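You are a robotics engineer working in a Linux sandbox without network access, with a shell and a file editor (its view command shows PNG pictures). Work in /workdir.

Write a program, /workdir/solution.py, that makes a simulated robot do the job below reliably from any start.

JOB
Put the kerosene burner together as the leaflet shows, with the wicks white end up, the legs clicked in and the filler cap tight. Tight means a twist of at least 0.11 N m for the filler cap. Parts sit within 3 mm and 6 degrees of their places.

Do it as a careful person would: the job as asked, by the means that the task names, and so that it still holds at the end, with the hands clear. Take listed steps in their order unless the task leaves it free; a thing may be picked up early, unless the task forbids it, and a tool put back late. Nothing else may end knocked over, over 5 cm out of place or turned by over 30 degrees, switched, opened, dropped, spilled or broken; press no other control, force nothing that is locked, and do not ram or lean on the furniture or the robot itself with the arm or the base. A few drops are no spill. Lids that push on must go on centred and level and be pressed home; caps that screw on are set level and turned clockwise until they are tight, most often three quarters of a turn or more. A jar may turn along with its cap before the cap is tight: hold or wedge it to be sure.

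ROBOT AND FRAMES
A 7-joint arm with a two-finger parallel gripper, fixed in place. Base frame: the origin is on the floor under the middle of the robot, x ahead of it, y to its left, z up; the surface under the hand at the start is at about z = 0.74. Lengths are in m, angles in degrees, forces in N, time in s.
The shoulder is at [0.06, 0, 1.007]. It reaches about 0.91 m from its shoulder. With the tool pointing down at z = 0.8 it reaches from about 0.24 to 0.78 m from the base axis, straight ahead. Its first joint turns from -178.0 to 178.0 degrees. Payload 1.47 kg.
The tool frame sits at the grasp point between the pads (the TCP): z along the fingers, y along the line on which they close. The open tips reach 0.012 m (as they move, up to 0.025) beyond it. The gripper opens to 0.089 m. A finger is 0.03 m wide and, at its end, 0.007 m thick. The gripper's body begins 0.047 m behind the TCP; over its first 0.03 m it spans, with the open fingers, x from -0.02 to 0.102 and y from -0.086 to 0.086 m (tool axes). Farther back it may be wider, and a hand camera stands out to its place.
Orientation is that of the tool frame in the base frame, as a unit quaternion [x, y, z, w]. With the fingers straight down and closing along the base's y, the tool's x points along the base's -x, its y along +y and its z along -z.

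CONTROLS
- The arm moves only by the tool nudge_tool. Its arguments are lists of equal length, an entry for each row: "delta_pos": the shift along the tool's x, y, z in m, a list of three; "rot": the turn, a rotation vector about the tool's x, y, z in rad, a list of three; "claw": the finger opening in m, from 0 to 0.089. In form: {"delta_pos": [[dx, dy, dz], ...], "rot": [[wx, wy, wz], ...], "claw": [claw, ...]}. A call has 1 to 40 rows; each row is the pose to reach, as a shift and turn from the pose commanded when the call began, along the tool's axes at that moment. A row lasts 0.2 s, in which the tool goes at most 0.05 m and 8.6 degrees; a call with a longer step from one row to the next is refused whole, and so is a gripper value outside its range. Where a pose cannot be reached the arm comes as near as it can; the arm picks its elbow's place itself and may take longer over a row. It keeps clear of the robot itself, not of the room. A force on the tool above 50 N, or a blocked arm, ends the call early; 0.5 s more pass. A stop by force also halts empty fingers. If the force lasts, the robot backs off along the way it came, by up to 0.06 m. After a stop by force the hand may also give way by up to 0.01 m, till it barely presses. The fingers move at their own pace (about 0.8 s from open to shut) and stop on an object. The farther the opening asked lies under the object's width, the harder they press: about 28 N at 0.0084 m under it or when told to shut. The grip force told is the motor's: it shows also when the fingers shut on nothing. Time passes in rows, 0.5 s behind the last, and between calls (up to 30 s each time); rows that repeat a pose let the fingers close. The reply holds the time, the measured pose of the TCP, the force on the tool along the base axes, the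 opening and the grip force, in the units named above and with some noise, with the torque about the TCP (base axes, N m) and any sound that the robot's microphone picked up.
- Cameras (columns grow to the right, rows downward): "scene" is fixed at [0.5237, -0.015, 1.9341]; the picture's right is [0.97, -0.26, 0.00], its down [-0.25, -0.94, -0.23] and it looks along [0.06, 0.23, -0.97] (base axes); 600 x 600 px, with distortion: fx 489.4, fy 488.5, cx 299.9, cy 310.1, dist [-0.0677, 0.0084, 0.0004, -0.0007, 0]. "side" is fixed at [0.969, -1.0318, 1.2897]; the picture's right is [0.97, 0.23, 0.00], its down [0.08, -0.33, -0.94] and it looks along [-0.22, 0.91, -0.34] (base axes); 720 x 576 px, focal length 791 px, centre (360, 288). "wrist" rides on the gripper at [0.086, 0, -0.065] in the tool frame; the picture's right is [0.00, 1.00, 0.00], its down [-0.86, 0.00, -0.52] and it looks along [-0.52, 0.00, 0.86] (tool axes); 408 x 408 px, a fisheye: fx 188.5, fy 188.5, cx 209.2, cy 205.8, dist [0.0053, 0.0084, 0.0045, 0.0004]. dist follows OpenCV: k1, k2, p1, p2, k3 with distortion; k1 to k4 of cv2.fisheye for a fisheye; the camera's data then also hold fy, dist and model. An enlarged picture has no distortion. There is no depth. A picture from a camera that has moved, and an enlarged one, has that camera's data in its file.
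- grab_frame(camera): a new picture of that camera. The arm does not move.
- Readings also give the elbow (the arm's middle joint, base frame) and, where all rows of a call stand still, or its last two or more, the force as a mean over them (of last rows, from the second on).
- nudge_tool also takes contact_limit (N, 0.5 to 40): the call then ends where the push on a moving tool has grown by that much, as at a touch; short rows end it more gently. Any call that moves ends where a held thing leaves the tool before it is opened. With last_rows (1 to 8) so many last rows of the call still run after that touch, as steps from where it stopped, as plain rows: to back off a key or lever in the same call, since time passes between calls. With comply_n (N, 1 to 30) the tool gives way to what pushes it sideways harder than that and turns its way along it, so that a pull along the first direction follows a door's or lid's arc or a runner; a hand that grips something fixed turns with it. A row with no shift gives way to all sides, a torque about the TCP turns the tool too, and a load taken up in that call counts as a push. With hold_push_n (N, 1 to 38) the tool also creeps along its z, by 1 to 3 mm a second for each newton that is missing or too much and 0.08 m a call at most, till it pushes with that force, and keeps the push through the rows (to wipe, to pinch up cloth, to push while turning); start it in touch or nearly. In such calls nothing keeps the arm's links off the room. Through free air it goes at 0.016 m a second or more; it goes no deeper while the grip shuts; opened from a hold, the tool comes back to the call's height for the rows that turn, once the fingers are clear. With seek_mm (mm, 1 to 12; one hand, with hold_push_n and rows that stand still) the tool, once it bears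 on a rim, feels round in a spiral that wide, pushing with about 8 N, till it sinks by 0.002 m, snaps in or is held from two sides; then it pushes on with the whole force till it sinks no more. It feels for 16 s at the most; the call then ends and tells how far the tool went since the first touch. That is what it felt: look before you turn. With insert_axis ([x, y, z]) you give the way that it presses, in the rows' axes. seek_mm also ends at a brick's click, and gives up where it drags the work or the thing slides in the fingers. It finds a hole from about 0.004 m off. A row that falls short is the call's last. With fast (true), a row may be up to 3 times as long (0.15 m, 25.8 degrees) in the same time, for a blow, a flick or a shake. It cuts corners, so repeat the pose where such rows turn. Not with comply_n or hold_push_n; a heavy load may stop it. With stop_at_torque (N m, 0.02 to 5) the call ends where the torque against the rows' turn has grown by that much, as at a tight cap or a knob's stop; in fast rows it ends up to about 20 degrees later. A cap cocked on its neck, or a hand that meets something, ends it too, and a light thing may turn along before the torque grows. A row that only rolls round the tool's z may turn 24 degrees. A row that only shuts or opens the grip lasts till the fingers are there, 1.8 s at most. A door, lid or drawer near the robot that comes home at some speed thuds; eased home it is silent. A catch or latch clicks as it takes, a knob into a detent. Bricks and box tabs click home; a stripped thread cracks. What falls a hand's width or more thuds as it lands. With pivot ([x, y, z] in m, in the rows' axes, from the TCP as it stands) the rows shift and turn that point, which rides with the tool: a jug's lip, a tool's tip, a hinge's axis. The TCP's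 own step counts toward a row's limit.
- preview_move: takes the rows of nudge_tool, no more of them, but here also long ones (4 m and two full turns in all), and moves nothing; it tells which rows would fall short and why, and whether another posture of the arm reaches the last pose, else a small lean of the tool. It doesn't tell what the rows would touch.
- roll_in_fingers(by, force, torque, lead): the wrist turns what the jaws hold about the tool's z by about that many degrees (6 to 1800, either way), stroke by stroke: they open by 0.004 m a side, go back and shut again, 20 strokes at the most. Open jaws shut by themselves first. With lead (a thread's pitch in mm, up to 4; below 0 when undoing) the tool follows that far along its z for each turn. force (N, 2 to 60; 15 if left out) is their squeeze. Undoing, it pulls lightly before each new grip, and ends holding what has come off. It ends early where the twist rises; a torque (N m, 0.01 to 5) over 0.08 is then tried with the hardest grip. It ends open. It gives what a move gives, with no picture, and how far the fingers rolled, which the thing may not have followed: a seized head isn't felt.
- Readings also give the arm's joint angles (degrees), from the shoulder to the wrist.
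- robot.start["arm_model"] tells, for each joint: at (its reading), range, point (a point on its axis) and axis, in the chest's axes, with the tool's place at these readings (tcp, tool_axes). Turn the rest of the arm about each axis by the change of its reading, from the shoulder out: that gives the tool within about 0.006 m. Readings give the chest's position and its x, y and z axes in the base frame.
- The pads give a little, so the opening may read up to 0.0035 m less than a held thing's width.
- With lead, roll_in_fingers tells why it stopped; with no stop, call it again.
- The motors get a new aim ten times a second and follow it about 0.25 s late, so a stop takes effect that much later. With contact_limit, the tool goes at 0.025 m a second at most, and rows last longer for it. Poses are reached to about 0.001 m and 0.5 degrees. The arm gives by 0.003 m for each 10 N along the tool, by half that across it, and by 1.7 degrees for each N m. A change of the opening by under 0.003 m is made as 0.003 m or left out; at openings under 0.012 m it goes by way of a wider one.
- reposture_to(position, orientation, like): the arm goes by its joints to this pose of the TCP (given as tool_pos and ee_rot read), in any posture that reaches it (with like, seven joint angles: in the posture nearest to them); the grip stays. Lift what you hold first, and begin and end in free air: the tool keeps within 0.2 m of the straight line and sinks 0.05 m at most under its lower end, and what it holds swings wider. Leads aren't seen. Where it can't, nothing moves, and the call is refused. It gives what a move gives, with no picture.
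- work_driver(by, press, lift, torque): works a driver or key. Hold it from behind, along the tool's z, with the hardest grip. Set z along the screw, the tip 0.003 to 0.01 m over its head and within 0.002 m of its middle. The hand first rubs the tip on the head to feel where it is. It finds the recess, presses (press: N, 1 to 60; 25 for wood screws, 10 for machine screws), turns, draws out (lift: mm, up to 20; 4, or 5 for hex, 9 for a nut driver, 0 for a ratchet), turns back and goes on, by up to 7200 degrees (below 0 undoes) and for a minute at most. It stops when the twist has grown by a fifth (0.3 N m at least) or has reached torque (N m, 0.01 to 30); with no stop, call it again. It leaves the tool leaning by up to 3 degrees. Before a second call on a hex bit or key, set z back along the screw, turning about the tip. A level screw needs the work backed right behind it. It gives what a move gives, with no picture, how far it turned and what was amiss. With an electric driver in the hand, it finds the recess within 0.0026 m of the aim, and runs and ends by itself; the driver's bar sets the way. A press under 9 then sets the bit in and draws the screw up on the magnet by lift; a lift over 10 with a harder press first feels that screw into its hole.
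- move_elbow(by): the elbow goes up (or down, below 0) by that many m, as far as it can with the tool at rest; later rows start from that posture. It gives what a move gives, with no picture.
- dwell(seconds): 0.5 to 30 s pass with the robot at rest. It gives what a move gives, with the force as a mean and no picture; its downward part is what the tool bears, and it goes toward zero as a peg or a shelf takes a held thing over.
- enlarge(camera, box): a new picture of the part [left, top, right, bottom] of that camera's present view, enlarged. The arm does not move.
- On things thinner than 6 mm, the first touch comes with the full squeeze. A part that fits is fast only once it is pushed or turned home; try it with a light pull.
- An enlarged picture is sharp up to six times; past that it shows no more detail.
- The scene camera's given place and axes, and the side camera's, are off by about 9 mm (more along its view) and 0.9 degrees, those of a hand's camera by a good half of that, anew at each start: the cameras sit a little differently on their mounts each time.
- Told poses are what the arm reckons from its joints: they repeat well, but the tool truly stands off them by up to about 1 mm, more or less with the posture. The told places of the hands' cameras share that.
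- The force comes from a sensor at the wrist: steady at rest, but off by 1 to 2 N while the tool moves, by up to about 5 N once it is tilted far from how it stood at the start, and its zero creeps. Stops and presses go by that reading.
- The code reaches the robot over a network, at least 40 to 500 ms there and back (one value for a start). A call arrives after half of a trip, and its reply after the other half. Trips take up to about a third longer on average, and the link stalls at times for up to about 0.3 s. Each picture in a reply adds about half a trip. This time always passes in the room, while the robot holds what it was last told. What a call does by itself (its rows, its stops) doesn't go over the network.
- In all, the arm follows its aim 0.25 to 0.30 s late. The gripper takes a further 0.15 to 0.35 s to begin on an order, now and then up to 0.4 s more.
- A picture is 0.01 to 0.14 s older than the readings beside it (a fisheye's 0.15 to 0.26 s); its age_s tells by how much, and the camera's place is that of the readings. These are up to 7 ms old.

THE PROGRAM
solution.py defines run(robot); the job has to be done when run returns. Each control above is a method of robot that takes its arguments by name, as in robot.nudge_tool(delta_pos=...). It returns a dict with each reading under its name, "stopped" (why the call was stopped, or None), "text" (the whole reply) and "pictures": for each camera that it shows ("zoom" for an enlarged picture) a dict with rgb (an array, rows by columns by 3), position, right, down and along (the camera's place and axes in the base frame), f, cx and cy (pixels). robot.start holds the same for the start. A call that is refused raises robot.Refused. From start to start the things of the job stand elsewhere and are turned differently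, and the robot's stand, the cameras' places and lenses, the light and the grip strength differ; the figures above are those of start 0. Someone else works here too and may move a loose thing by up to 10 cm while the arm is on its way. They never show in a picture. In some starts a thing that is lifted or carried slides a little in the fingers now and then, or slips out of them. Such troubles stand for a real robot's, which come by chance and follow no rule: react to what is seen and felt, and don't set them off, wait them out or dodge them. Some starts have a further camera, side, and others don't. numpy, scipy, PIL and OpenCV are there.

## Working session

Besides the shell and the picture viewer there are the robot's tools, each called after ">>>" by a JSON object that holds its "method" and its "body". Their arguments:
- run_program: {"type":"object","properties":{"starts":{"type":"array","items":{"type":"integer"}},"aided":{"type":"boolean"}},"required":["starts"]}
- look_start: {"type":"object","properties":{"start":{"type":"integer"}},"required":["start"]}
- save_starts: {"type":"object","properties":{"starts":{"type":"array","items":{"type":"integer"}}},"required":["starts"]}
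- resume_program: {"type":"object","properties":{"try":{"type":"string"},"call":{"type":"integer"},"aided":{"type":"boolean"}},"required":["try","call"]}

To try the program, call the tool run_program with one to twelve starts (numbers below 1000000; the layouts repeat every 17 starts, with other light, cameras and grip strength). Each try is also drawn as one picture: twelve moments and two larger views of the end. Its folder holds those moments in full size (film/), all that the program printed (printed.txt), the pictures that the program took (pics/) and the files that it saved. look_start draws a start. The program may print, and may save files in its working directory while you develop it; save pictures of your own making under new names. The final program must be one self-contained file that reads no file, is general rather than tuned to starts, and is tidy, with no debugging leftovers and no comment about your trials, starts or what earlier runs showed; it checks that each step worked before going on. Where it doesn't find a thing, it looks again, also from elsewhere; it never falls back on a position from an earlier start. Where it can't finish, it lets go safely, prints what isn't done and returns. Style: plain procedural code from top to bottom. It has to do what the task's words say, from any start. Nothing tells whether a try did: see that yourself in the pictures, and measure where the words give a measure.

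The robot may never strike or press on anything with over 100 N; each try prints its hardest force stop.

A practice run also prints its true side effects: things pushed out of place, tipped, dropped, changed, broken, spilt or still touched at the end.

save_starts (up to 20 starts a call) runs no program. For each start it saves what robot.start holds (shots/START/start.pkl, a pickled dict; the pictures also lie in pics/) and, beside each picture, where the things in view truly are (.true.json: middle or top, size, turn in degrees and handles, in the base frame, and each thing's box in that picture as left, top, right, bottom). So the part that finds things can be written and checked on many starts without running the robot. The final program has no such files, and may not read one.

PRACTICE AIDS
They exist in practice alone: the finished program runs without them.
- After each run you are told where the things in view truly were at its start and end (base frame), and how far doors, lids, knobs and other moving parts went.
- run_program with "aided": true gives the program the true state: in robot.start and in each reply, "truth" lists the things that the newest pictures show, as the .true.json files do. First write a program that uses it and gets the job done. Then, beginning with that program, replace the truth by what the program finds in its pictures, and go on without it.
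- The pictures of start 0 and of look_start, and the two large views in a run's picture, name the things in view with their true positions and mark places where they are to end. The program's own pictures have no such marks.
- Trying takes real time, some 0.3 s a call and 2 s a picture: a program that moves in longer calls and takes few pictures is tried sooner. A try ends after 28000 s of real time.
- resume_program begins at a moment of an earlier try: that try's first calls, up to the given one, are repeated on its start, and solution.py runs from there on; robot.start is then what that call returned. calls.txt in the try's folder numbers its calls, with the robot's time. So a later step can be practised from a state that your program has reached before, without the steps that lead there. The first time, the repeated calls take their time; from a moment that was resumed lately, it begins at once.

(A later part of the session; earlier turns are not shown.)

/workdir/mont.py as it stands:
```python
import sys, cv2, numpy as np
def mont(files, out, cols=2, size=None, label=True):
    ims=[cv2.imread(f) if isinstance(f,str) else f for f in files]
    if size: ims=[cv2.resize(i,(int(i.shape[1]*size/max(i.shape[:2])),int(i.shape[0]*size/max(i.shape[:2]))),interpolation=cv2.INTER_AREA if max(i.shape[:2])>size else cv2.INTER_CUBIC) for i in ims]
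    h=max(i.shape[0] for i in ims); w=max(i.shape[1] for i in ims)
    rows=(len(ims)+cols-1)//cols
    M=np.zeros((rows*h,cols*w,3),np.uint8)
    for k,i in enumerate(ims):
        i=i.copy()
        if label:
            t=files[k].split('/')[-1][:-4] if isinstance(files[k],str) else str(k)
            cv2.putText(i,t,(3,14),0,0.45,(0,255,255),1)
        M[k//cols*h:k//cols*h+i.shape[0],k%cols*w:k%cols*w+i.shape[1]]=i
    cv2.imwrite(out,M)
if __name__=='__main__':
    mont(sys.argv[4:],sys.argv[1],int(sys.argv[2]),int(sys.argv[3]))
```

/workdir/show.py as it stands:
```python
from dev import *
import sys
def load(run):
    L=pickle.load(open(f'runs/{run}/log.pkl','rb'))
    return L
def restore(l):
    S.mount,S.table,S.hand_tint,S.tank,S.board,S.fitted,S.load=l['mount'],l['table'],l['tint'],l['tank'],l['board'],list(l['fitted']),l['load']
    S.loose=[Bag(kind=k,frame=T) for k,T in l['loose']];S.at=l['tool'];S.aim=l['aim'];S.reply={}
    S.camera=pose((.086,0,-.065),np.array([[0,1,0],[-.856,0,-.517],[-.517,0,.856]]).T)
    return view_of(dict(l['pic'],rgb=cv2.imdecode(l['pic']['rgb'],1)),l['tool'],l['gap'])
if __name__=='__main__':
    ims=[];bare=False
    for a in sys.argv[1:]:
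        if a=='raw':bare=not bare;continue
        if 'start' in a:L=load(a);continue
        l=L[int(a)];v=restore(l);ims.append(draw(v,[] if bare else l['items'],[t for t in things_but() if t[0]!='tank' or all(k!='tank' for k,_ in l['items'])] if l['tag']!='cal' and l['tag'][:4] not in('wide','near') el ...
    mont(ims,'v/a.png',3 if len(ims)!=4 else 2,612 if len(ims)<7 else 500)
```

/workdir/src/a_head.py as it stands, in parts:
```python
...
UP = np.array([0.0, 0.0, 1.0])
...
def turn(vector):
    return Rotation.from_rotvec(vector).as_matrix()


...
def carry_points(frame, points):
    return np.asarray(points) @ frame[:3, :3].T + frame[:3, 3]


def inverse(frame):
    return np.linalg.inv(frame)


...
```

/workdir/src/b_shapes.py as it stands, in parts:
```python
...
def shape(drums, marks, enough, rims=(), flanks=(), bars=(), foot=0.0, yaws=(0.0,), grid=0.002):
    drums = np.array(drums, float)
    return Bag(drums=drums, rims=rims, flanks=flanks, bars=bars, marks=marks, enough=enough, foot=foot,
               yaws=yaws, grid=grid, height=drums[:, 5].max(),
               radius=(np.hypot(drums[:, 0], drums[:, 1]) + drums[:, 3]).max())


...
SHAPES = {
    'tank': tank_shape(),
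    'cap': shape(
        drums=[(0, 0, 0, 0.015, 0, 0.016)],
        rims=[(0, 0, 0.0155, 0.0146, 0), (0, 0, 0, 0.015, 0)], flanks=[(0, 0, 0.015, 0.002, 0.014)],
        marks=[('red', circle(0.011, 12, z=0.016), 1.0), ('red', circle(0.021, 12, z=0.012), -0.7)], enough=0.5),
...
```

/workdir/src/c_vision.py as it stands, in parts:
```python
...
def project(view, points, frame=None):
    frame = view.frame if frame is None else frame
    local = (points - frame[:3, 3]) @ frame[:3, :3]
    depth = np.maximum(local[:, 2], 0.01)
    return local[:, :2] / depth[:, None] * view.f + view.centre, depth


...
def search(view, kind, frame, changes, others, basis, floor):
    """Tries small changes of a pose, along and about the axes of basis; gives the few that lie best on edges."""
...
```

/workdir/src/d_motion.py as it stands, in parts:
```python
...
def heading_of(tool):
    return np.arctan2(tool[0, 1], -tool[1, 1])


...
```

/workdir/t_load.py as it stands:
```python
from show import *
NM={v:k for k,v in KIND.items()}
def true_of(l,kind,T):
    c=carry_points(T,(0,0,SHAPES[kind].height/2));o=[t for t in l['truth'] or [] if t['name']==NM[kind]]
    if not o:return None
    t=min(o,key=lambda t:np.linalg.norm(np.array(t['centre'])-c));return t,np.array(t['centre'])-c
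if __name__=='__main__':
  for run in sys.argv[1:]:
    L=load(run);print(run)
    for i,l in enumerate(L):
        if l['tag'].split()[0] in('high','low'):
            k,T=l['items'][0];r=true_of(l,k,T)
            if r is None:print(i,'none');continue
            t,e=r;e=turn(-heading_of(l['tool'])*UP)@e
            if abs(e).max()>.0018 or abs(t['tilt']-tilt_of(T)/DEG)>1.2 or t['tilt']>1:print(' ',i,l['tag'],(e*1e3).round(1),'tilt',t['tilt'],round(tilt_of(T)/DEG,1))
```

```bash
cd /workdir; cat > t_true.py <<'EOF'
from t_load import *
# truth of the held part against the NOMINAL grip (as taken), heading frame, mm
for run in sys.argv[1:]:
    L=load(run);print(run);prev=None
    for i,l in enumerate(L):
        if l['tag'].split()[0] in('high','low'):
            k,g=l['taken'];T=l['tool']@g;r=true_of(l,k,T)
            if r is None:print(i,'none');continue
            t,e=r;e=turn(-heading_of(l['tool'])*UP)@e
            key=(k,g.tobytes())
            if key!=prev or np.abs(e-pe).max()>.001: print('  ',i,l['tag'],(e*1e3).round(1),'tilt',t['tilt'],'gap',l['gap'])
            prev=key;pe=e
EOF
python3 t_true.py 011_start6 011_start9 011_start13; python3 - <<'EOF'
import pickle
L=pickle.load(open('/workdir/runs/011_start6/log.pkl','rb'))
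for t in L[-1]['truth']:print(t['name'],t['centre'],t.get('tilt'))
print(L[-1]['truth'][0])
EOF
```

```text
011_start6
   10 high cap [-1.1  0.4  0.4] tilt 0 gap 0.0301
   15 high wick [0.3 0.2 0.2] tilt 1 gap 0.0122
   20 high wick [0.2 0.  0.9] tilt 0 gap 0.0122
   25 high wick [0.5 0.  0.9] tilt 1 gap 0.0115
   31 high wick [0.3 0.3 0.2] tilt 1 gap 0.0122
   40 high wick [0.1 0.4 1. ] tilt 0 gap 0.0122
   45 high wick [0.7 0.1 0.9] tilt 0 gap 0.0115
   51 high inner [ 0.9 -0.1  0.2] tilt 0 gap 0.0515
   56 high outer [-0.7 -0.1  1. ] tilt 0 gap 0.0051
   61 high spreader [-1.   0.3 -0.9] tilt 0 gap 0.0134
   66 high jacket [-0.4  0.8 -0. ] tilt 1 gap 0.0045
   71 high leg [-0.8  0.2 -0.2] tilt 1 gap 0.0147
011_start9
   14 high cap [1.1 0.  0.2] tilt 0 gap 0.0315
   20 high wick [-1.8 -0.4  0.5] tilt 1 gap 0.012
   25 high wick [-1.7 -0.1 -0.2] tilt 0 gap 0.012
   30 high wick [-3.1 -0.6  0.2] tilt 1 gap 0.0115
   35 high wick [-1.5  0.2  0.1] tilt 1 gap 0.012
   40 high wick [-2.2  0.6 -0.3] tilt 0 gap 0.0115
   45 high wick [-2.3 -0.3  0.1] tilt 1 gap 0.0115
   50 high inner [-2.9  0.1 -0.3] tilt 0 gap 0.0513
   55 high outer [ 0.8 -0.8  0.2] tilt 0 gap 0.0053
   62 high spreader [-1.   0.2 -0.4] tilt 0 gap 0.0136
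   67 high jacket [0.2 0.8 0.1] tilt 0 gap 0.0048
   72 high leg [-1.1  0.3 -0.5] tilt 0 gap 0.0147
   77 high leg [ -0.7   0.3 -16.7] tilt 0 gap 0.0145
   83 high leg [-1.  -0.7 -1.3] tilt 0 gap 0.0145
011_start13
   9 high cap [-1.2  1.  -0.2] tilt 0 gap 0.0305
   14 high wick [-0.2  1.4 -0.6] tilt 1 gap 0.012
   19 high wick [ 0.3  1.1 -0. ] tilt 0 gap 0.012
   24 high wick [-1.6  0.1  0.1] tilt 1 gap 0.0115
   29 high wick [0.8 0.1 0.1] tilt 0 gap 0.012
   33 low wick [0.4 1.4 0.1] tilt 3 gap 0.0115
kerosene tank [0.641, -0.173, 0.788] 0
wick tube [0.605, -0.186, 0.833] 0
wick tube [0.61, -0.152, 0.833] 0
wick tube [0.642, -0.139, 0.833] 0
wick tube [0.669, -0.16, 0.833] 0
wick tube [0.665, -0.194, 0.833] 0
wick tube [0.633, -0.207, 0.833] 0
inner flame tube [0.638, -0.173, 0.865] 0
outer flame tube [0.638, -0.174, 0.862] 0
burner jacket [0.637, -0.173, 0.866] 0
flame spreader [0.638, -0.173, 0.905] 0
pot ring [0.679, -0.489, 0.756] 0
burner leg [0.673, -0.264, 0.941] 0
burner leg [0.495, -0.402, 0.813] 0
burner leg [0.493, -0.452, 0.813] 0
filler cap [0.731, -0.157, 0.814] 0
{'name': 'kerosene tank', 'centre': [0.641, -0.173, 0.788], 'size': [0.24, 0.248, 0.097], 'yaw': 82.0, 'tilt': 0, 'foot_top_z': [0.74, 0.837]}
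```

```bash
cd /workdir; grep -v "  find" runs/011_start9/log.txt | cut -c1-200 | sed -n '/gripped jacket/,$p'; echo; grep -v "  find" runs/011_start13/log.txt | cut -c1-200 | tail -32; grep -h "STOPPED\|HEARD" runs/011_*/log.txt | grep -v snap | cut -c1-220
```

```text
[616] gripped jacket 0.0048 26.50 lean 0
[625] #67 high jacket tank 0.85 [ 0.1 -0.5] -0.1 load 0.74 [ 0.6  0.9 -0.7] [ 0.5 -0.  -0. ]
[627] #68 low jacket tank 0.83 [ 0.1 -0.7] -0.1 load 0.64 [0.7 0.2 0.5] [-0.4 -0.3 -0. ]
[631] insert jacket True short -0.1 [0.5, 0.3, 0.3] 0.0048
[636] #69 seat jacket 0.82 [-0.905  1.009  0.002] 0.12
[642] #70 wide leg
[644] #71 near leg 0.95 [-0.013 -0.399 -0.012]
[651] gripped leg 0.0147 28.60 lean 5
[660] #72 high leg tank 0.77 [-0.2  1.3] -0.0 load 0.52 [-0.  0. -1.] [ 0. -0. -0.]
[663] #73 low leg tank 0.78 [-0.3  0.1] 0.1 load 0.39 [0. 0. 0.] [ 0. -0. -0.]
[667] insert leg True short -0.7 [0.5, -0.6, 0.9] 0.0147
[669] HEARD ['heard: snap']
[669] push 18 short -2.0 [-0.4, -2.1, 1.1] ['heard: snap']
[675] #74 seat leg 0.88 [-0.018 -0.14  -0.397] 0.09
[682] #75 wide leg
[685] #76 near leg 0.89 [-0.162 -0.208  0.077]
[691] gripped leg 0.0145 27.40 lean 0
[699] #77 high leg tank 0.85 [ 0.4 -0.6] 0.1 load 0.25 [-0.  -0.   0.1] [-0.  0. -0.]
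[702] #78 low leg tank 0.76 [0.2 0.1] -0.1 load 0.25 [ 0.   0.  -0.1] [ 0. -0.  0.]
[704] insert leg True short 17.6 [1.1, -0.2, 0.7] 0.0145
[706] #79 low leg tank 0.74 [ 0.2 -0.1] 0.0 load 0.45 [ -0.   -0.  -14.1] [-0. -0. -0.]
[709] insert leg True short 3.5 [0.5, 0.0, 0.8] 0.0145
[712] HEARD ['heard: snap']
[712] push 18 short 1.9 [0.0, -1.5, 0.6] ['heard: snap']
[718] #80 seat leg 0.94 [-0.063  0.418 -0.687] 0.52
[723] #81 wide leg
[726] #82 near leg 0.93 [ 0.532 -0.068 -0.096]
[733] gripped leg 0.0147 28.30 lean 0
[742] #83 high leg tank 0.79 [ 0.  -0.5] 0.5 load 0.40 [ 0.  0. -0.] [ 0. -0.  0.]
[744] #84 low leg tank 0.82 [-0.1  0.7] 0.0 load 0.47 [ -0.    0.  -22.6] [0. 0. 0.]
[749] insert leg False short -9.6 [0.4, 0.2, 0.0] 0.0145
[750] #85 low leg tank 0.82 [0.2 0.2] 0.1 load 0.25 [  0.    0.  -28.6] [ 0. -0.  0.]
[755] insert leg False short -10.4 [0.7, 0.5, -0.4] 0.0145
[756] #86 low leg tank 0.81 [0.1 0. ] 0.0 load 0.31 [  0.    0.  -21.4] [ 0. -0.  0.]
[760] insert leg False short -9.7 [0.8, 0.2, 0.0] 0.0145
[762] #87 low leg tank 0.83 [0.  0.2] -0.1 load 0.31 [  0.    0.  -23.2] [ 0. -0.  0.]
[766] insert leg False short -9.7 [0.6, 0.1, 0.0] 0.0145
[768] #88 low leg tank 0.82 [-0.1 -0.3] 0.0 load 0.31 [  0.    0.  -20.8] [ 0. -0.  0.]
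[772] insert leg False short -10.1 [0.2, 0.3, -0.3] 0.0145
[774] #89 low leg tank 0.84 [ 0.1 -0. ] 0.0 load 0.17 [-0.   0.   0.1] [0. 0. 0.]
[778] insert leg False short -10.1 [0.8, 0.5, 0.1] 0.0145
[779] #90 low leg tank 0.84 [-0.2 -0. ] 0.0 load 0.27 [  0.   0. -19.] [ 0. -0.  0.]
[784] insert leg False short -10.0 [0.9, 0.0, -0.1] 0.0145

[282] #17 wide wick
[288] #18 near wick 0.78 [ 0.04   0.516 -0.05 ]
[296] gripped wick 0.012 27.90 lean 0
[306] #19 high wick tank 0.89 [ 0.2 -0.1] 0.0 load 0.50 [ 0.  -0.  -0.1] [ 0.  0. -0.]
[309] #20 low wick tank 0.93 [-0.2  0. ] -0.0 load 0.57 [ 0. -0. -0.] [ 0.  0. -0.]
[315] insert wick True short -0.1 [0.0, 0.4, 0.6] 0.012
[322] #21 seat wick 0.87 [-0.162 -0.246 -0.158] 0.29
[332] #22 wide wick
[338] #23 near wick 0.88 [ 0.358  0.97  -0.056]
[345] gripped wick 0.012 27.90 lean 0
[356] #24 high wick tank 0.93 [0.  0.1] -0.0 load 0.69 [ 0.  -0.  -0.3] [ 0. -0. -0.]
[359] #25 low wick tank 0.96 [0.2 0.2] 0.0 load 0.87 [ 0.   0.  -0.7] [ 0. -0. -0.]
[365] insert wick True short -1.0 [0.0, 0.2, 0.5] 0.0115
[372] #26 seat wick 0.89 [ 0.148  0.256 -0.51 ] 0.31
[385] #27 wide wick
[392] #28 near wick 0.90 [ 0.335  0.477 -0.03 ]
[400] gripped wick 0.012 27.80 lean 0
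[410] #29 high wick tank 0.93 [ 0.1 -0.2] -0.0 load 0.44 [ 0.  -0.  -5.5] [-0. -0. -0.]
[413] #30 low wick tank 0.92 [0.  0.1] -0.0 load 0.54 [ -0.   -0.  -13.2] [-0.  0. -0.]
[420] insert wick False short -9.7 [-1.7, 2.1, 0.5] 0.0115
[422] #31 low wick tank 0.95 [-0.2  0. ] -0.0 load 0.40 [ 0.  -0.  -0.1] [-0. -0. -0.]
[429] insert wick False short -10.5 [0.1, 0.4, 0.3] 0.0115
[431] #32 low wick tank 0.92 [-0.1  0.1] 0.0 load 0.52 [ -0.   -0.  -20.4] [-0.  0. -0.]
[437] insert wick False short -10.1 [0.1, 0.2, -0.1] 0.0115
[439] #33 low wick tank 0.96 [ 0.1 -0. ] 0.0 load 0.44 [ 0.  0. -0.] [ 0. -0.  0.]
[446] insert wick False short -10.0 [0.1, 0.4, 0.1] 0.0115
[448] #34 low wick tank 0.94 [0. 0.] -0.0 load 0.42 [-0.  0.  0.] [0. 0. 0.]
[455] insert wick False short -10.7 [-0.1, 0.4, -0.1] 0.0115
[457] #35 low wick tank 0.94 [0. 0.] 0.0 load 0.37 [-0. -0.  0.] [-0.  0. -0.]
[464] insert wick False short -10.4 [-0.1, 0.5, -0.1] 0.0115
[466] #36 low wick tank 0.94 [ 0.  -0.1] -0.0 load 0.42 [ 0. -0. -0.] [ 0. -0.  0.]
[472] insert wick False short -10.4 [-0.1, 0.2, -0.2] 0.0115
[575] HEARD ['heard: thud']
[575] STOPPED stopped in row 6: the held thing left the tool; the commanded pose is now the measured one
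[974] STOPPED stopped in row 9: the held thing left the tool; the commanded pose is now the measured one
[546] STOPPED stopped in row 8: the held thing left the tool; the commanded pose is now the measured one
```

```bash
cd /workdir; python3 t_true.py 011_start{1,2,3,4,5,8,10,11,14} | awk '{ $1=$1; print }' | python3 -c "
import sys,re
for l in sys.stdin:
    m=re.search(r'\[(.*)\] tilt (\d+)',l)
    if not m: print(l.strip());continue
    v=[float(x) for x in m[1].split()]
    if abs(v[2])>1.6 or abs(v[1])>1.6 or abs(v[0])>2.6 or int(m[2])>1: print('  ',l.strip())
"
```

```text
011_start1
   22 high wick [-2.7 0.1 -0.5] tilt 0 gap 0.0119
   47 high wick [-2.8 0.1 0. ] tilt 0 gap 0.0119
   52 high inner [-2.7 0.1 -0.1] tilt 0 gap 0.0517
011_start2
   20 high wick [-1.3 0.2 -1.7] tilt 0 gap 0.0115
   67 high leg [-1.3 -0. -1.9] tilt 0 gap 0.0144
   84 high ring [-1. -0.7 -5.9] tilt 4 gap 0.0061
011_start3
011_start4
   56 low inner [-3. 0.1 -4.5] tilt 0 gap 0.0512
011_start5
011_start8
011_start10
011_start11
011_start14
   49 high outer [-3.9 0.1 0.6] tilt 1 gap 0.0061
   59 high jacket [ 0.7 1.7 -0.4] tilt 0 gap 0.0049
   79 high ring [-11.4 1.2 -13.5] tilt 11 gap 0.038
   81 low ring [-12.2 1. -5.5] tilt 4 gap 0.0377
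```

```bash
cd /workdir; python3 show.py raw 011_start9 77 78 83 84 011_start6 72 31 011_start13 29 30 25
```

```text
(no output)
```

View /workdir/v/a.png

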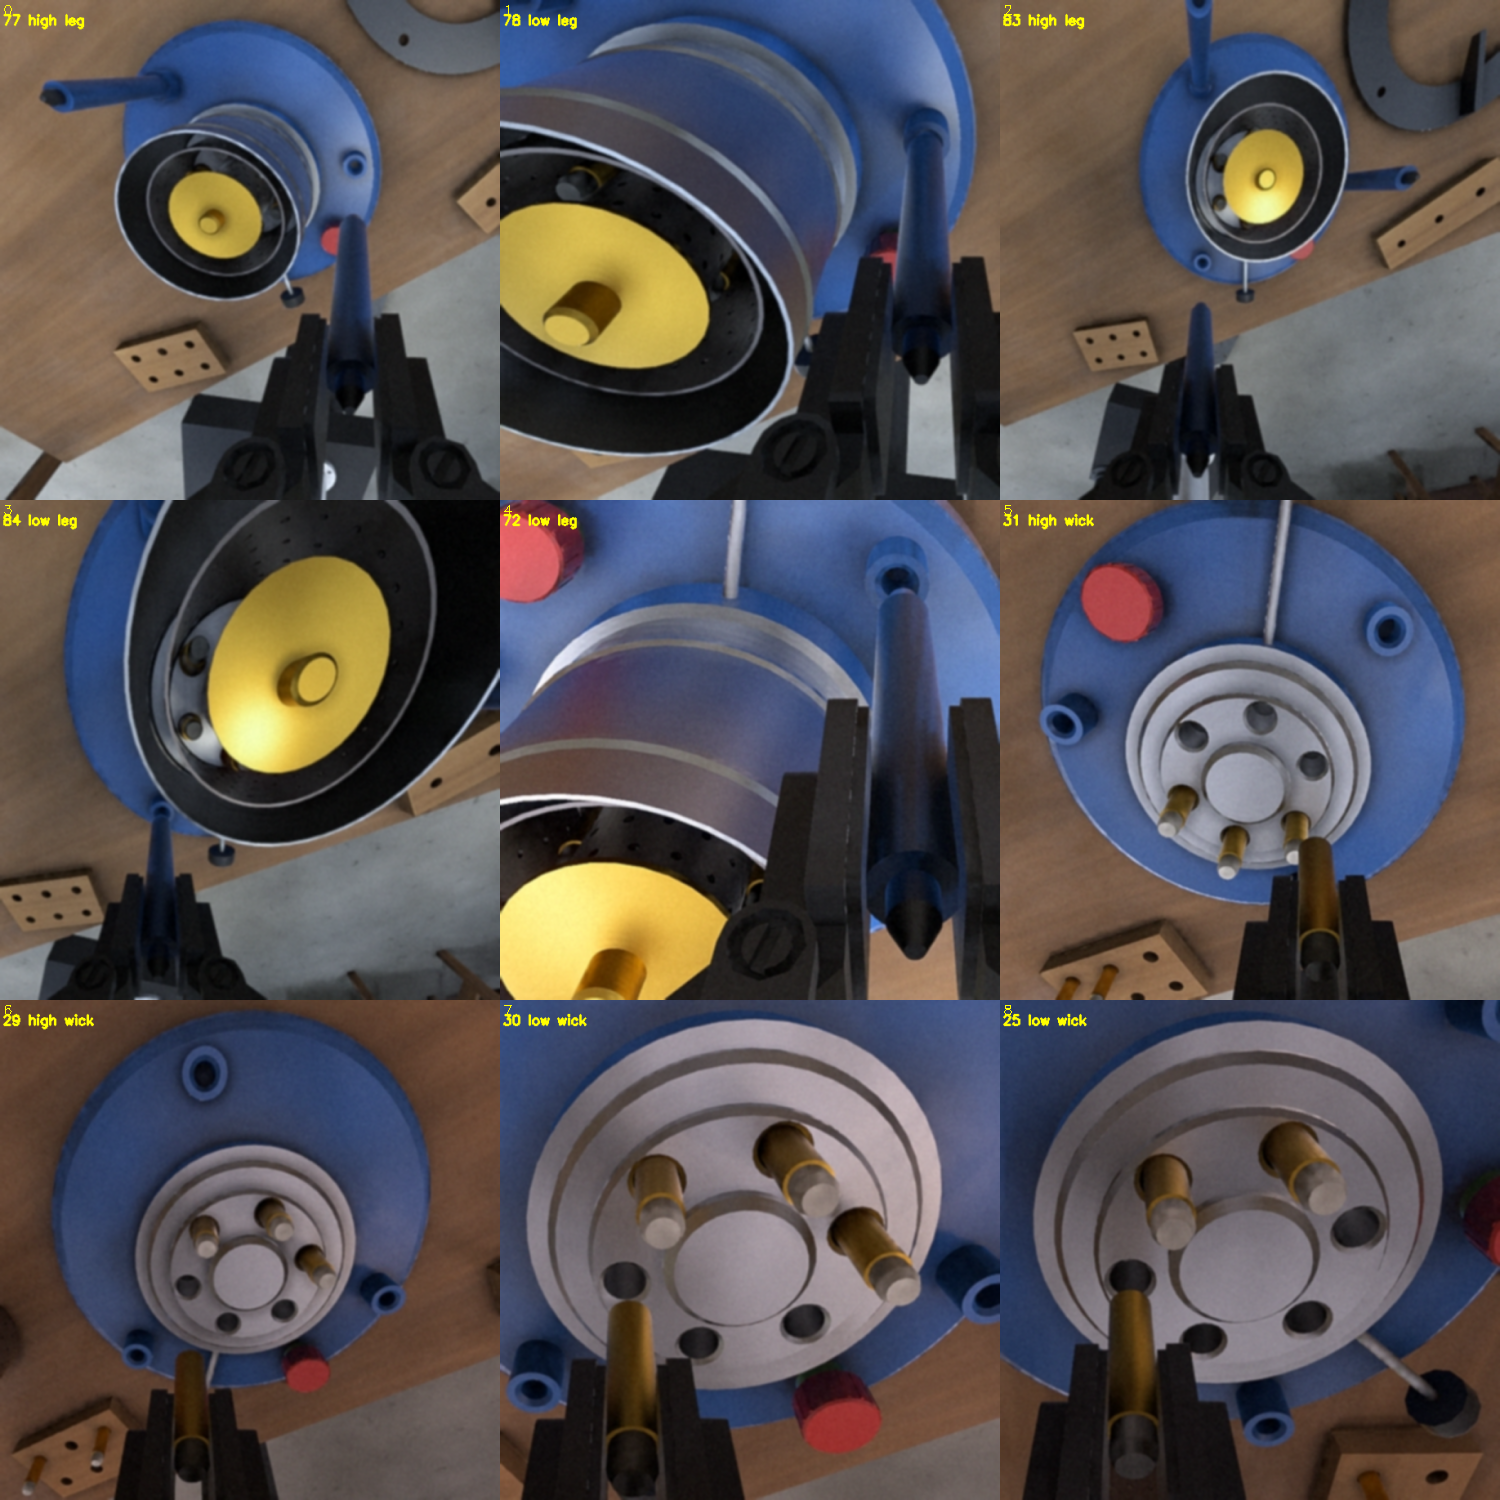

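```bash
cd /workdir; ls runs/011_start2; grep -n -B3 -A6 "left the tool" runs/011_start2/log.txt runs/011_start9/log.txt | grep -v "  find" | cut -c1-230; head -5 runs/011_start2/calls.txt | cut -c1-400; awk '{print}' runs/011_start2/calls.txt | grep -n "57[0-9]\.\|97[0-9]\." | cut -c1-300
```

```text
calls.txt
film
film.png
log.pkl
log.txt
pics
printed.txt
solution.py
runs/011_start2/log.txt-90-[562] #44 near inner 0.72 [ 0.472  0.214 -0.065]
runs/011_start2/log.txt-91-[571] gripped inner 0.0511 27.50 lean 0
runs/011_start2/log.txt-92-[575] HEARD ['heard: thud']
runs/011_start2/log.txt:93:[575] STOPPED stopped in row 6: the held thing left the tool; the commanded pose is now the measured one
runs/011_start2/log.txt-94-[580] DROPPED inner 0.00 []
runs/011_start2/log.txt-95-[585] survey [('spreader', [0.828, -0.287]), ('ring', [0.88, -0.083]), ('jacket', [0.303, 0.452]), ('outer', [0.573, 0.392]), ('inner', [0.43, 0.254]), ('leg', [0.634, -0.085]), ('leg', [0.667, -0.123]),
runs/011_start2/log.txt-98-[601] #45 wide inner
runs/011_start2/log.txt-99-[605] #46 near inner 0.75 [ 0.392  0.08  -0.061]
--
runs/011_start2/log.txt-164-[954] #80 wide ring
runs/011_start2/log.txt-165-[959] #81 near ring 0.80 [-0.108  0.208 -0.475]
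runs/011_start2/log.txt-166-[968] gripped ring 0.0396 27.00 lean 20
runs/011_start2/log.txt:167:[974] STOPPED stopped in row 9: the held thing left the tool; the commanded pose is now the measured one
runs/011_start2/log.txt-168-[978] DROPPED ring 0.00 []
runs/011_start2/log.txt-169-[984] survey [('ring', [0.822, -0.067])] tank [0.666 0.141]
runs/011_start2/log.txt-171-[999] #82 wide ring
runs/011_start2/log.txt-172-[1004] #83 near ring 0.82 [ 0.504  0.373 -0.479]
runs/011_start2/log.txt-173-[1012] gripped ring 0.0061 27.80 lean 5
--
runs/011_start9/log.txt-109-[535] #58 wide spreader
runs/011_start9/log.txt-110-[538] #59 near spreader 0.84 [0.029 0.931 0.025]
runs/011_start9/log.txt-111-[543] gripped spreader 0.0136 27.70 lean 40
runs/011_start9/log.txt:112:[546] STOPPED stopped in row 8: the held thing left the tool; the commanded pose is now the measured one
runs/011_start9/log.txt-113-[554] DROPPED spreader 0.00 []
runs/011_start9/log.txt-114-[557] survey [('spreader', [0.835, -0.28]), ('ring', [0.847, -0.022]), ('jacket', [0.523, 0.444]), ('leg', [0.677, -0.155]), ('leg', [0.719, -0.179]), ('leg', [0.632, -0.132])] tank [0.617 0.114]
runs/011_start9/log.txt-117-[569] #60 wide spreader
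runs/011_start9/log.txt-118-[573] #61 near spreader 0.82 [ 0.394 -0.575 -0.02 ]
1 4.0 s reposture_to
2 4.5 s enlarge
3 5.3 s enlarge
4 6.1 s enlarge
5 6.9 s enlarge
227:227 570.6 s nudge_tool
228:228 573.2 s nudge_tool
229:229 575.4 s nudge_tool
230:230 579.6 s nudge_tool
403:403 971.0 s nudge_tool
404:404 973.7 s nudge_tool
405:405 978.5 s nudge_tool
406:406 979.1 s enlarge
```

```bash
cd /workdir; cat > t_prof.py <<'EOF'
from show import *
import glob
def strip(l,v):
    k,g=l['taken'];T=l['tool']@g;m=SHAPES[k];r=m.radius
    eye=(inverse(T)@v.frame)[:3,3];u=np.array([eye[0],eye[1],0]);u/=np.linalg.norm(u);w=np.cross(UP,u)
    zs=np.arange(-.035,m.height+.03,.0005);ss=np.linspace(-.4,.4,9)*r
    P=(u*r)[None,None]+zs[:,None,None]*UP+ss[None,:,None]*w
    px=project(v,carry_points(T,P.reshape(-1,3)))[0].reshape(len(zs),len(ss),2).astype(np.float32)
    return cv2.remap(v.image,px[...,0],px[...,1],cv2.INTER_LINEAR)
if __name__=='__main__':
  out={}
  for run in sorted(glob.glob('runs/011*'))+sorted(glob.glob('runs/009*')):
    L=load(run[5:])
    for i,l in enumerate(L):
        if l['tag'].split()[0] in('high','low') and l['tag'].split()[1] in('wick','leg','cap') and l.get('taken'):
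            out.setdefault(l['taken'][0],[]).append((run,i,strip(l,restore(l))))
  pickle.dump(out,open('strips.pkl','wb'))
  ims=[]
  for k,a in out.items():
    im=np.hstack([np.pad(s,((0,0),(0,1),(0,0))) for _,_,s in a]);print(k,len(a),im.shape)
    im=255*(np.clip(im,0,255)/255)**.6
    ims.append(np.pad(im[::-1],((0,6),(0,2100-im.shape[1]),(0,0))))
  cv2.imwrite('v/a.png',cv2.resize(np.vstack(ims)[...,::-1],None,fx=.9,fy=1.3))
EOF
python3 t_prof.py
```

```text
cap 25 (162, 250, 3)
wick 161 (240, 1610, 3)
leg 77 (400, 770, 3)[ WARN:0@2.882] global loadsave.cpp:1063 imwrite_ Unsupported depth image for selected encoder is fallbacked to CV_8U.
```

View /workdir/v/a.png

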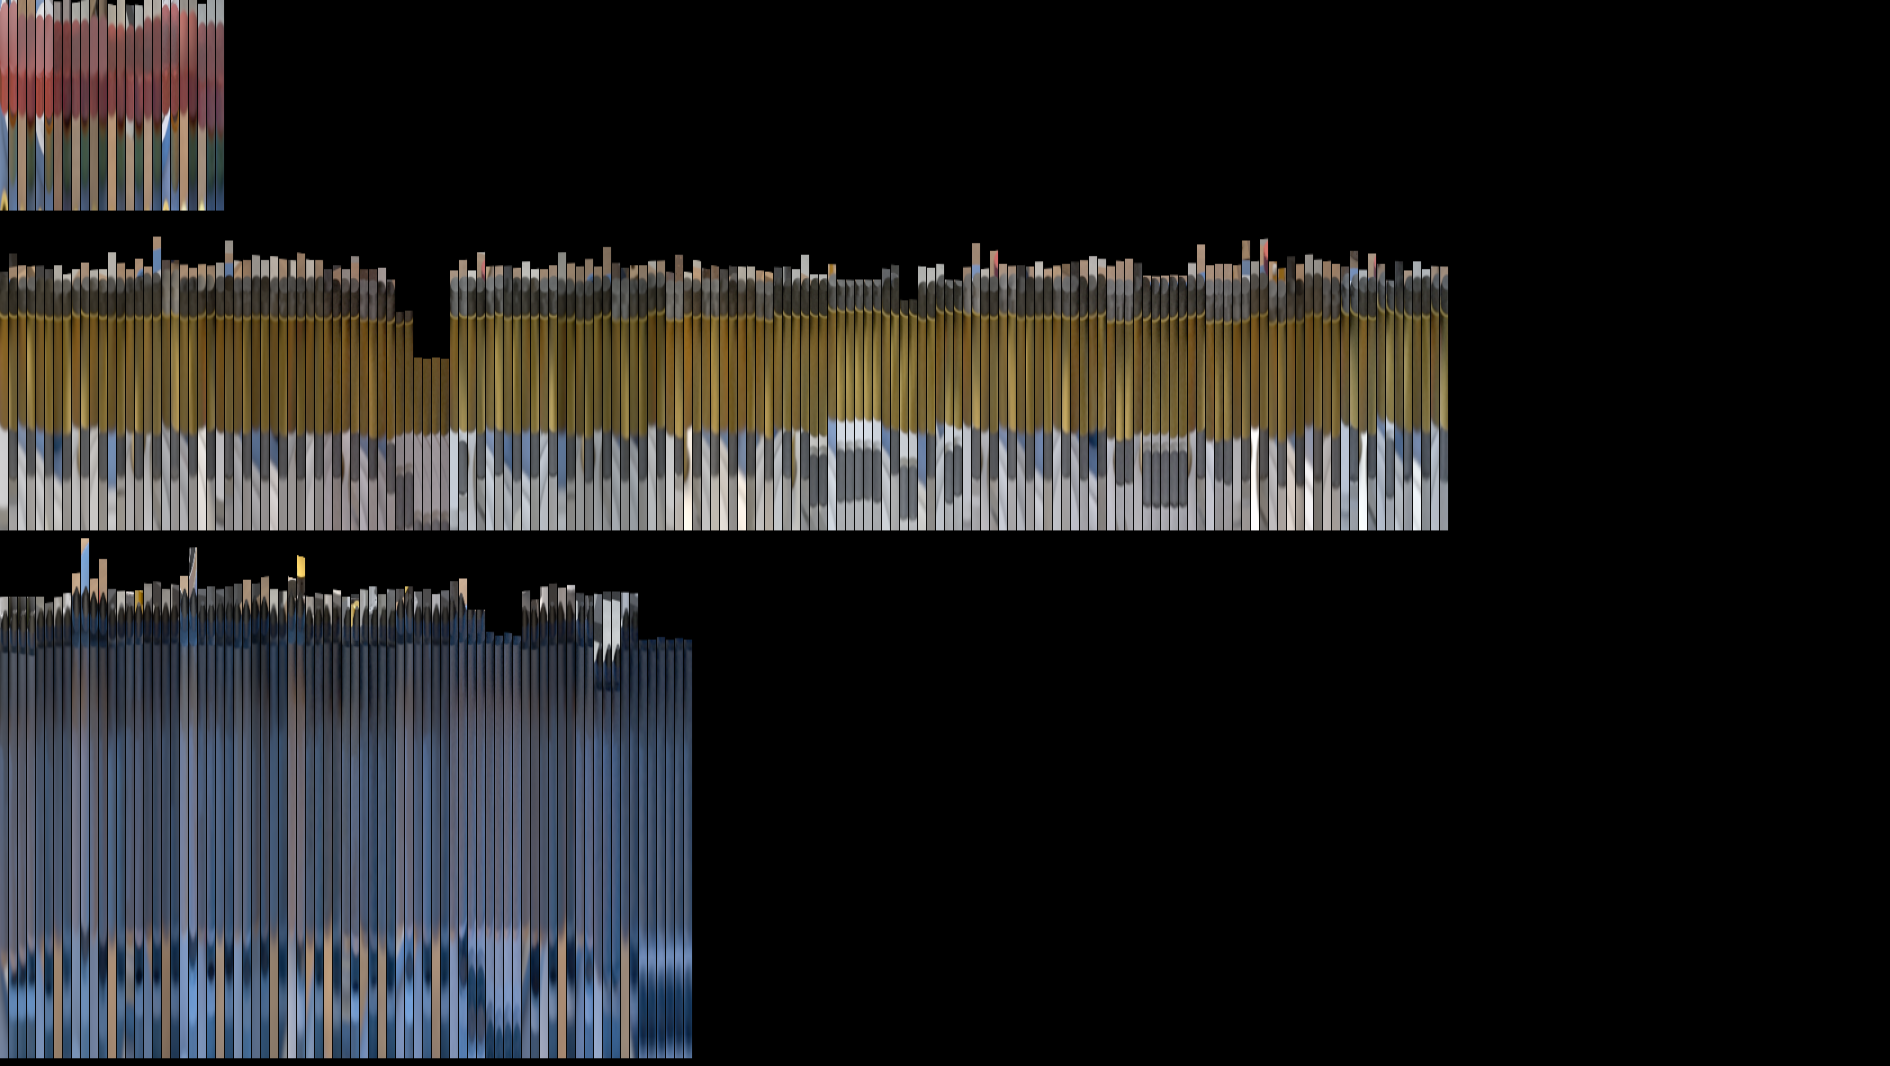

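```bash
cd /workdir; for r in runs/009* runs/011*; do echo -n "$r: "; grep "gripped ring\|gripped spreader" $r/log.txt | tr '\n' ' '; echo; done; cat t_plan.py; cat dev.py | head -60; python3 - <<'EOF'
import json,glob,numpy as np
for s in range(17):
    t=json.load(open(f'/workdir/shots/{s}/pics/000_scene.true.json')) if glob.glob(f'/workdir/shots/{s}/pics/000_scene.true.json') else None
    if t is None: print(glob.glob(f'/workdir/shots/{s}/*/*'));break
    th=t if isinstance(t,list) else t.get('things',t)
    if s==0:print([x['name'] for x in th])
    print(s,[(x['name'][:8],np.round(x['centre'][:2],2).tolist(),round(float(np.hypot(x['centre'][0]-.06,x['centre'][1])),2)) for x in th if x['name'] in('pot ring','kerosene tank','flame spreader')])
EOF
```

```text
runs/009_start0: [525] gripped spreader 0.01 28.00 lean 30 [758] gripped ring 0.01 28.00 lean 20 
runs/009_start12: [548] gripped spreader 0.01 28.20 lean 45 
runs/009_start7: [550] gripped spreader 0.01 26.90 lean 0 [794] gripped ring 0.01 26.90 lean 0 
runs/011_start1: [533] gripped spreader 0.0136 23.10 lean 0 [741] gripped ring 0.0061 22.90 lean 0 
runs/011_start10: [555] gripped spreader 0.014 27.80 lean 15 [755] gripped ring 0.0059 27.50 lean 30 
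runs/011_start11: [556] gripped spreader 0.0137 28.00 lean 10 [760] gripped ring 0.0392 27.80 lean 0 
runs/011_start13: 
runs/011_start14: [568] gripped spreader 0.0136 22.20 lean 45 [782] gripped ring 0.0397 21.80 lean 35 
runs/011_start2: [712] gripped spreader 0.014 27.90 lean 30 [968] gripped ring 0.0396 27.00 lean 20 [1012] gripped ring 0.0061 27.80 lean 5 
runs/011_start3: [570] gripped spreader 0.0137 27.70 lean 35 [782] gripped ring 0.0061 28.20 lean 30 
runs/011_start4: [586] gripped spreader 0.0136 27.70 lean 0 [782] gripped ring 0.0061 28.00 lean 0 
runs/011_start5: [543] gripped spreader 0.0136 27.60 lean 10 [752] gripped ring 0.0061 27.60 lean 10 
runs/011_start6: [617] gripped spreader 0.0134 28.10 lean 20 
runs/011_start8: [608] gripped spreader 0.014 27.70 lean 15 [840] gripped ring 0.006 27.90 lean 10 
runs/011_start9: [543] gripped spreader 0.0136 27.70 lean 40 [578] gripped spreader 0.0136 27.30 lean 35 
from dev import *
import sys,os
def scene_pic(s):
    c=dict(pickle.load(open(f'shots/{s}/start.pkl','rb'))['pictures']['scene']);K=np.array([[c['f'],0,c['cx']-.5],[0,c['fy'],c['cy']-.5],[0,0,1]]);K2=np.array([[2*c['f'],0,2*c['cx']-.5],[0,2*c['f'],2*c['cy']-.5],[0,0,1]])
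    c.update(rgb=cv2.remap(c['rgb'],*cv2.initUndistortRectifyMap(K,c['dist'],None,K2,(1200,1200),cv2.CV_32FC1),cv2.INTER_CUBIC),f=2*c['f'],cx=2*c['cx'],cy=2*c['cy']);return c
B=pickle.load(open('boards.pkl','rb')) if os.path.exists('boards.pkl') else {}
def world(s):
    reset();tr=start_truth(s);S.tank=dict(tr)['tank']
    if s not in B:
        v=view_of(scene_pic(s));B[s]=scan(v,BOARD,S.tank[:2,3],.6,1,None,BOARD.yaws+bearing(S.tank[:2,3]))[0][1];pickle.dump(B,open('boards.pkl','wb'))
    S.board=B[s];S.loose=[Bag(kind=k,frame=T) for k,T in tr if k!='tank'];S.fitted=[];S.load=None
    S.camera=pose((.086,0,-.065),np.array([[0,1,0],[-.856,0,-.517],[-.517,0,.856]]).T)
if __name__=='__main__':
  for s in map(int,sys.argv[1:]):
    world(s);o=f'{s}:';t0=time.time()
    for kind,seat in seats():
        parts=[p for p in S.loose if p.kind==kind]
        if not parts:o+=f' {kind} none';continue
        p=plan(parts,seat)
        if p.cost==np.inf:o+=f' {kind} INF'
        else:
            a,b=p.start@p.hold.tool,S.tank@p.seat@p.hold.tool
            if kind!='wick' and kind!='leg':o+=' '+kind[:3]+'P'*(p.hold.width==.039)+f' {p.cost:.1f}'+(f' L{np.arccos(-p.hold.tool[2,2])/DEG:.0f}' if p.hold.tool[2,2]>-.999 else '')+(f'({swivel(a)/DEG:.0f},{swivel(b)/DEG:.0f})' if kind!='wick' else '')
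            parts=[p.part]
        S.loose=[q for q in S.loose if q is not parts[0]];S.fitted.append((kind,seat))
    print(o,f'{time.time()-t0:.0f}s')
import glob,pickle,json,cv2,numpy as np,time
from mont import mont
np.set_printoptions(precision=4,suppress=True,linewidth=200)
exec(''.join(open(f).read() for f in sorted(glob.glob('/workdir/src/*.py'))))
def reset(): S.mount=np.eye(4);S.table=.74;S.hand_tint=None
reset()
KIND={'kerosene tank':'tank','filler cap':'cap','wick tube':'wick','inner flame tube':'inner','outer flame tube':'outer','flame spreader':'spreader','burner jacket':'jacket','burner leg':'leg','pot ring':'ring'}
def truth_things(T):
    out=[]
    for t in T:
        if t['name'] not in KIND:continue
        k=KIND[t['name']];y=np.radians(t['yaw']);c=np.array(t['centre'][:2])
        if k=='tank':c=c+.004*np.array([-np.sin(y),np.cos(y)])
        out.append((k,upright(*c,t['foot_top_z'][0],y)))
    return out
def start_truth(s): return truth_things(json.load(open(f'/workdir/shots/{s%17}/pics/000_scene.true.json'))['things'])
def draw(view,items,others=(),k=2,text='',floor=0):
    im=cv2.resize(cv2.cvtColor(np.clip(view.image,0,255).astype(np.uint8),cv2.COLOR_RGB2BGR),None,fx=k,fy=k,interpolation=cv2.INTER_CUBIC)
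    for n,(kind,T) in enumerate(items):
        P=carry_points(T,outline(kind,T,view)[0]);P=P[~hidden(P,view,list(items)+list(others))&(P[:,2]>floor)]
        for u in (project(view,P)[0]+.5)*k-.5:
            if abs(u).max()<5000:cv2.circle(im,(int(u[0]*16),int(u[1]*16)),16,[(0,255,0),(255,0,255),(0,255,255)][n%3],-1,cv2.LINE_AA,4)
    cv2.putText(im,text,(3,30),0,.55,(0,255,255),2)
    return im
['kerosene tank', 'wick tube', 'wick tube', 'wick tube', 'wick tube', 'wick tube', 'wick tube', 'inner flame tube', 'outer flame tube', 'burner jacket', 'flame spreader', 'pot ring', 'burner leg', 'burner leg', 'burner leg', 'filler cap']
0 [('kerosene', [0.63, 0.27], 0.63), ('flame sp', [0.85, -0.16], 0.8), ('pot ring', [0.88, 0.08], 0.83)]
1 [('kerosene', [0.46, 0.33], 0.52), ('flame sp', [0.71, -0.1], 0.66), ('pot ring', [0.78, 0.11], 0.73)]
2 [('kerosene', [0.66, 0.15], 0.62), ('flame sp', [0.82, -0.29], 0.82), ('pot ring', [0.88, -0.08], 0.82)]
3 [('kerosene', [0.62, 0.26], 0.62), ('flame sp', [0.86, -0.17], 0.82), ('pot ring', [0.88, 0.09], 0.82)]
4 [('kerosene', [0.39, 0.38], 0.5), ('flame sp', [0.56, 0.02], 0.5), ('pot ring', [0.66, 0.2], 0.64)]
5 [('kerosene', [0.58, 0.25], 0.58), ('flame sp', [0.77, -0.17], 0.73), ('pot ring', [0.82, 0.1], 0.77)]
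6 [('kerosene', [0.64, -0.17], 0.61), ('flame sp', [0.48, -0.65], 0.78), ('pot ring', [0.68, -0.49], 0.79)]
7 [('kerosene', [0.42, 0.4], 0.54), ('flame sp', [0.64, 0.04], 0.59), ('pot ring', [0.71, 0.24], 0.69)]
8 [('kerosene', [0.53, 0.18], 0.5), ('flame sp', [0.78, -0.19], 0.75), ('pot ring', [0.83, 0.04], 0.77)]
9 [('kerosene', [0.61, 0.11], 0.56), ('flame sp', [0.85, -0.27], 0.83), ('pot ring', [0.84, -0.02], 0.79)]
10 [('kerosene', [0.63, -0.3], 0.65), ('flame sp', [0.42, -0.67], 0.76), ('pot ring', [0.6, -0.63], 0.83)]
11 [('kerosene', [0.57, 0.15], 0.53), ('flame sp', [0.75, -0.26], 0.74), ('pot ring', [0.86, 0.01], 0.8)]
12 [('kerosene', [0.65, 0.13], 0.6), ('flame sp', [0.85, -0.28], 0.84), ('pot ring', [0.88, -0.07], 0.82)]
13 [('kerosene', [0.63, 0.26], 0.63), ('flame sp', [0.85, -0.19], 0.81), ('pot ring', [0.89, 0.05], 0.84)]
14 [('kerosene', [0.67, 0.15], 0.63), ('flame sp', [0.88, -0.26], 0.86), ('pot ring', [0.93, -0.03], 0.87)]
15 [('kerosene', [0.67, 0.14], 0.62), ('flame sp', [0.82, -0.32], 0.83), ('pot ring', [0.87, -0.05], 0.81)]
16 [('kerosene', [0.62, 0.1], 0.57), ('flame sp', [0.86, -0.27], 0.84), ('pot ring', [0.91, -0.06], 0.85)]
```

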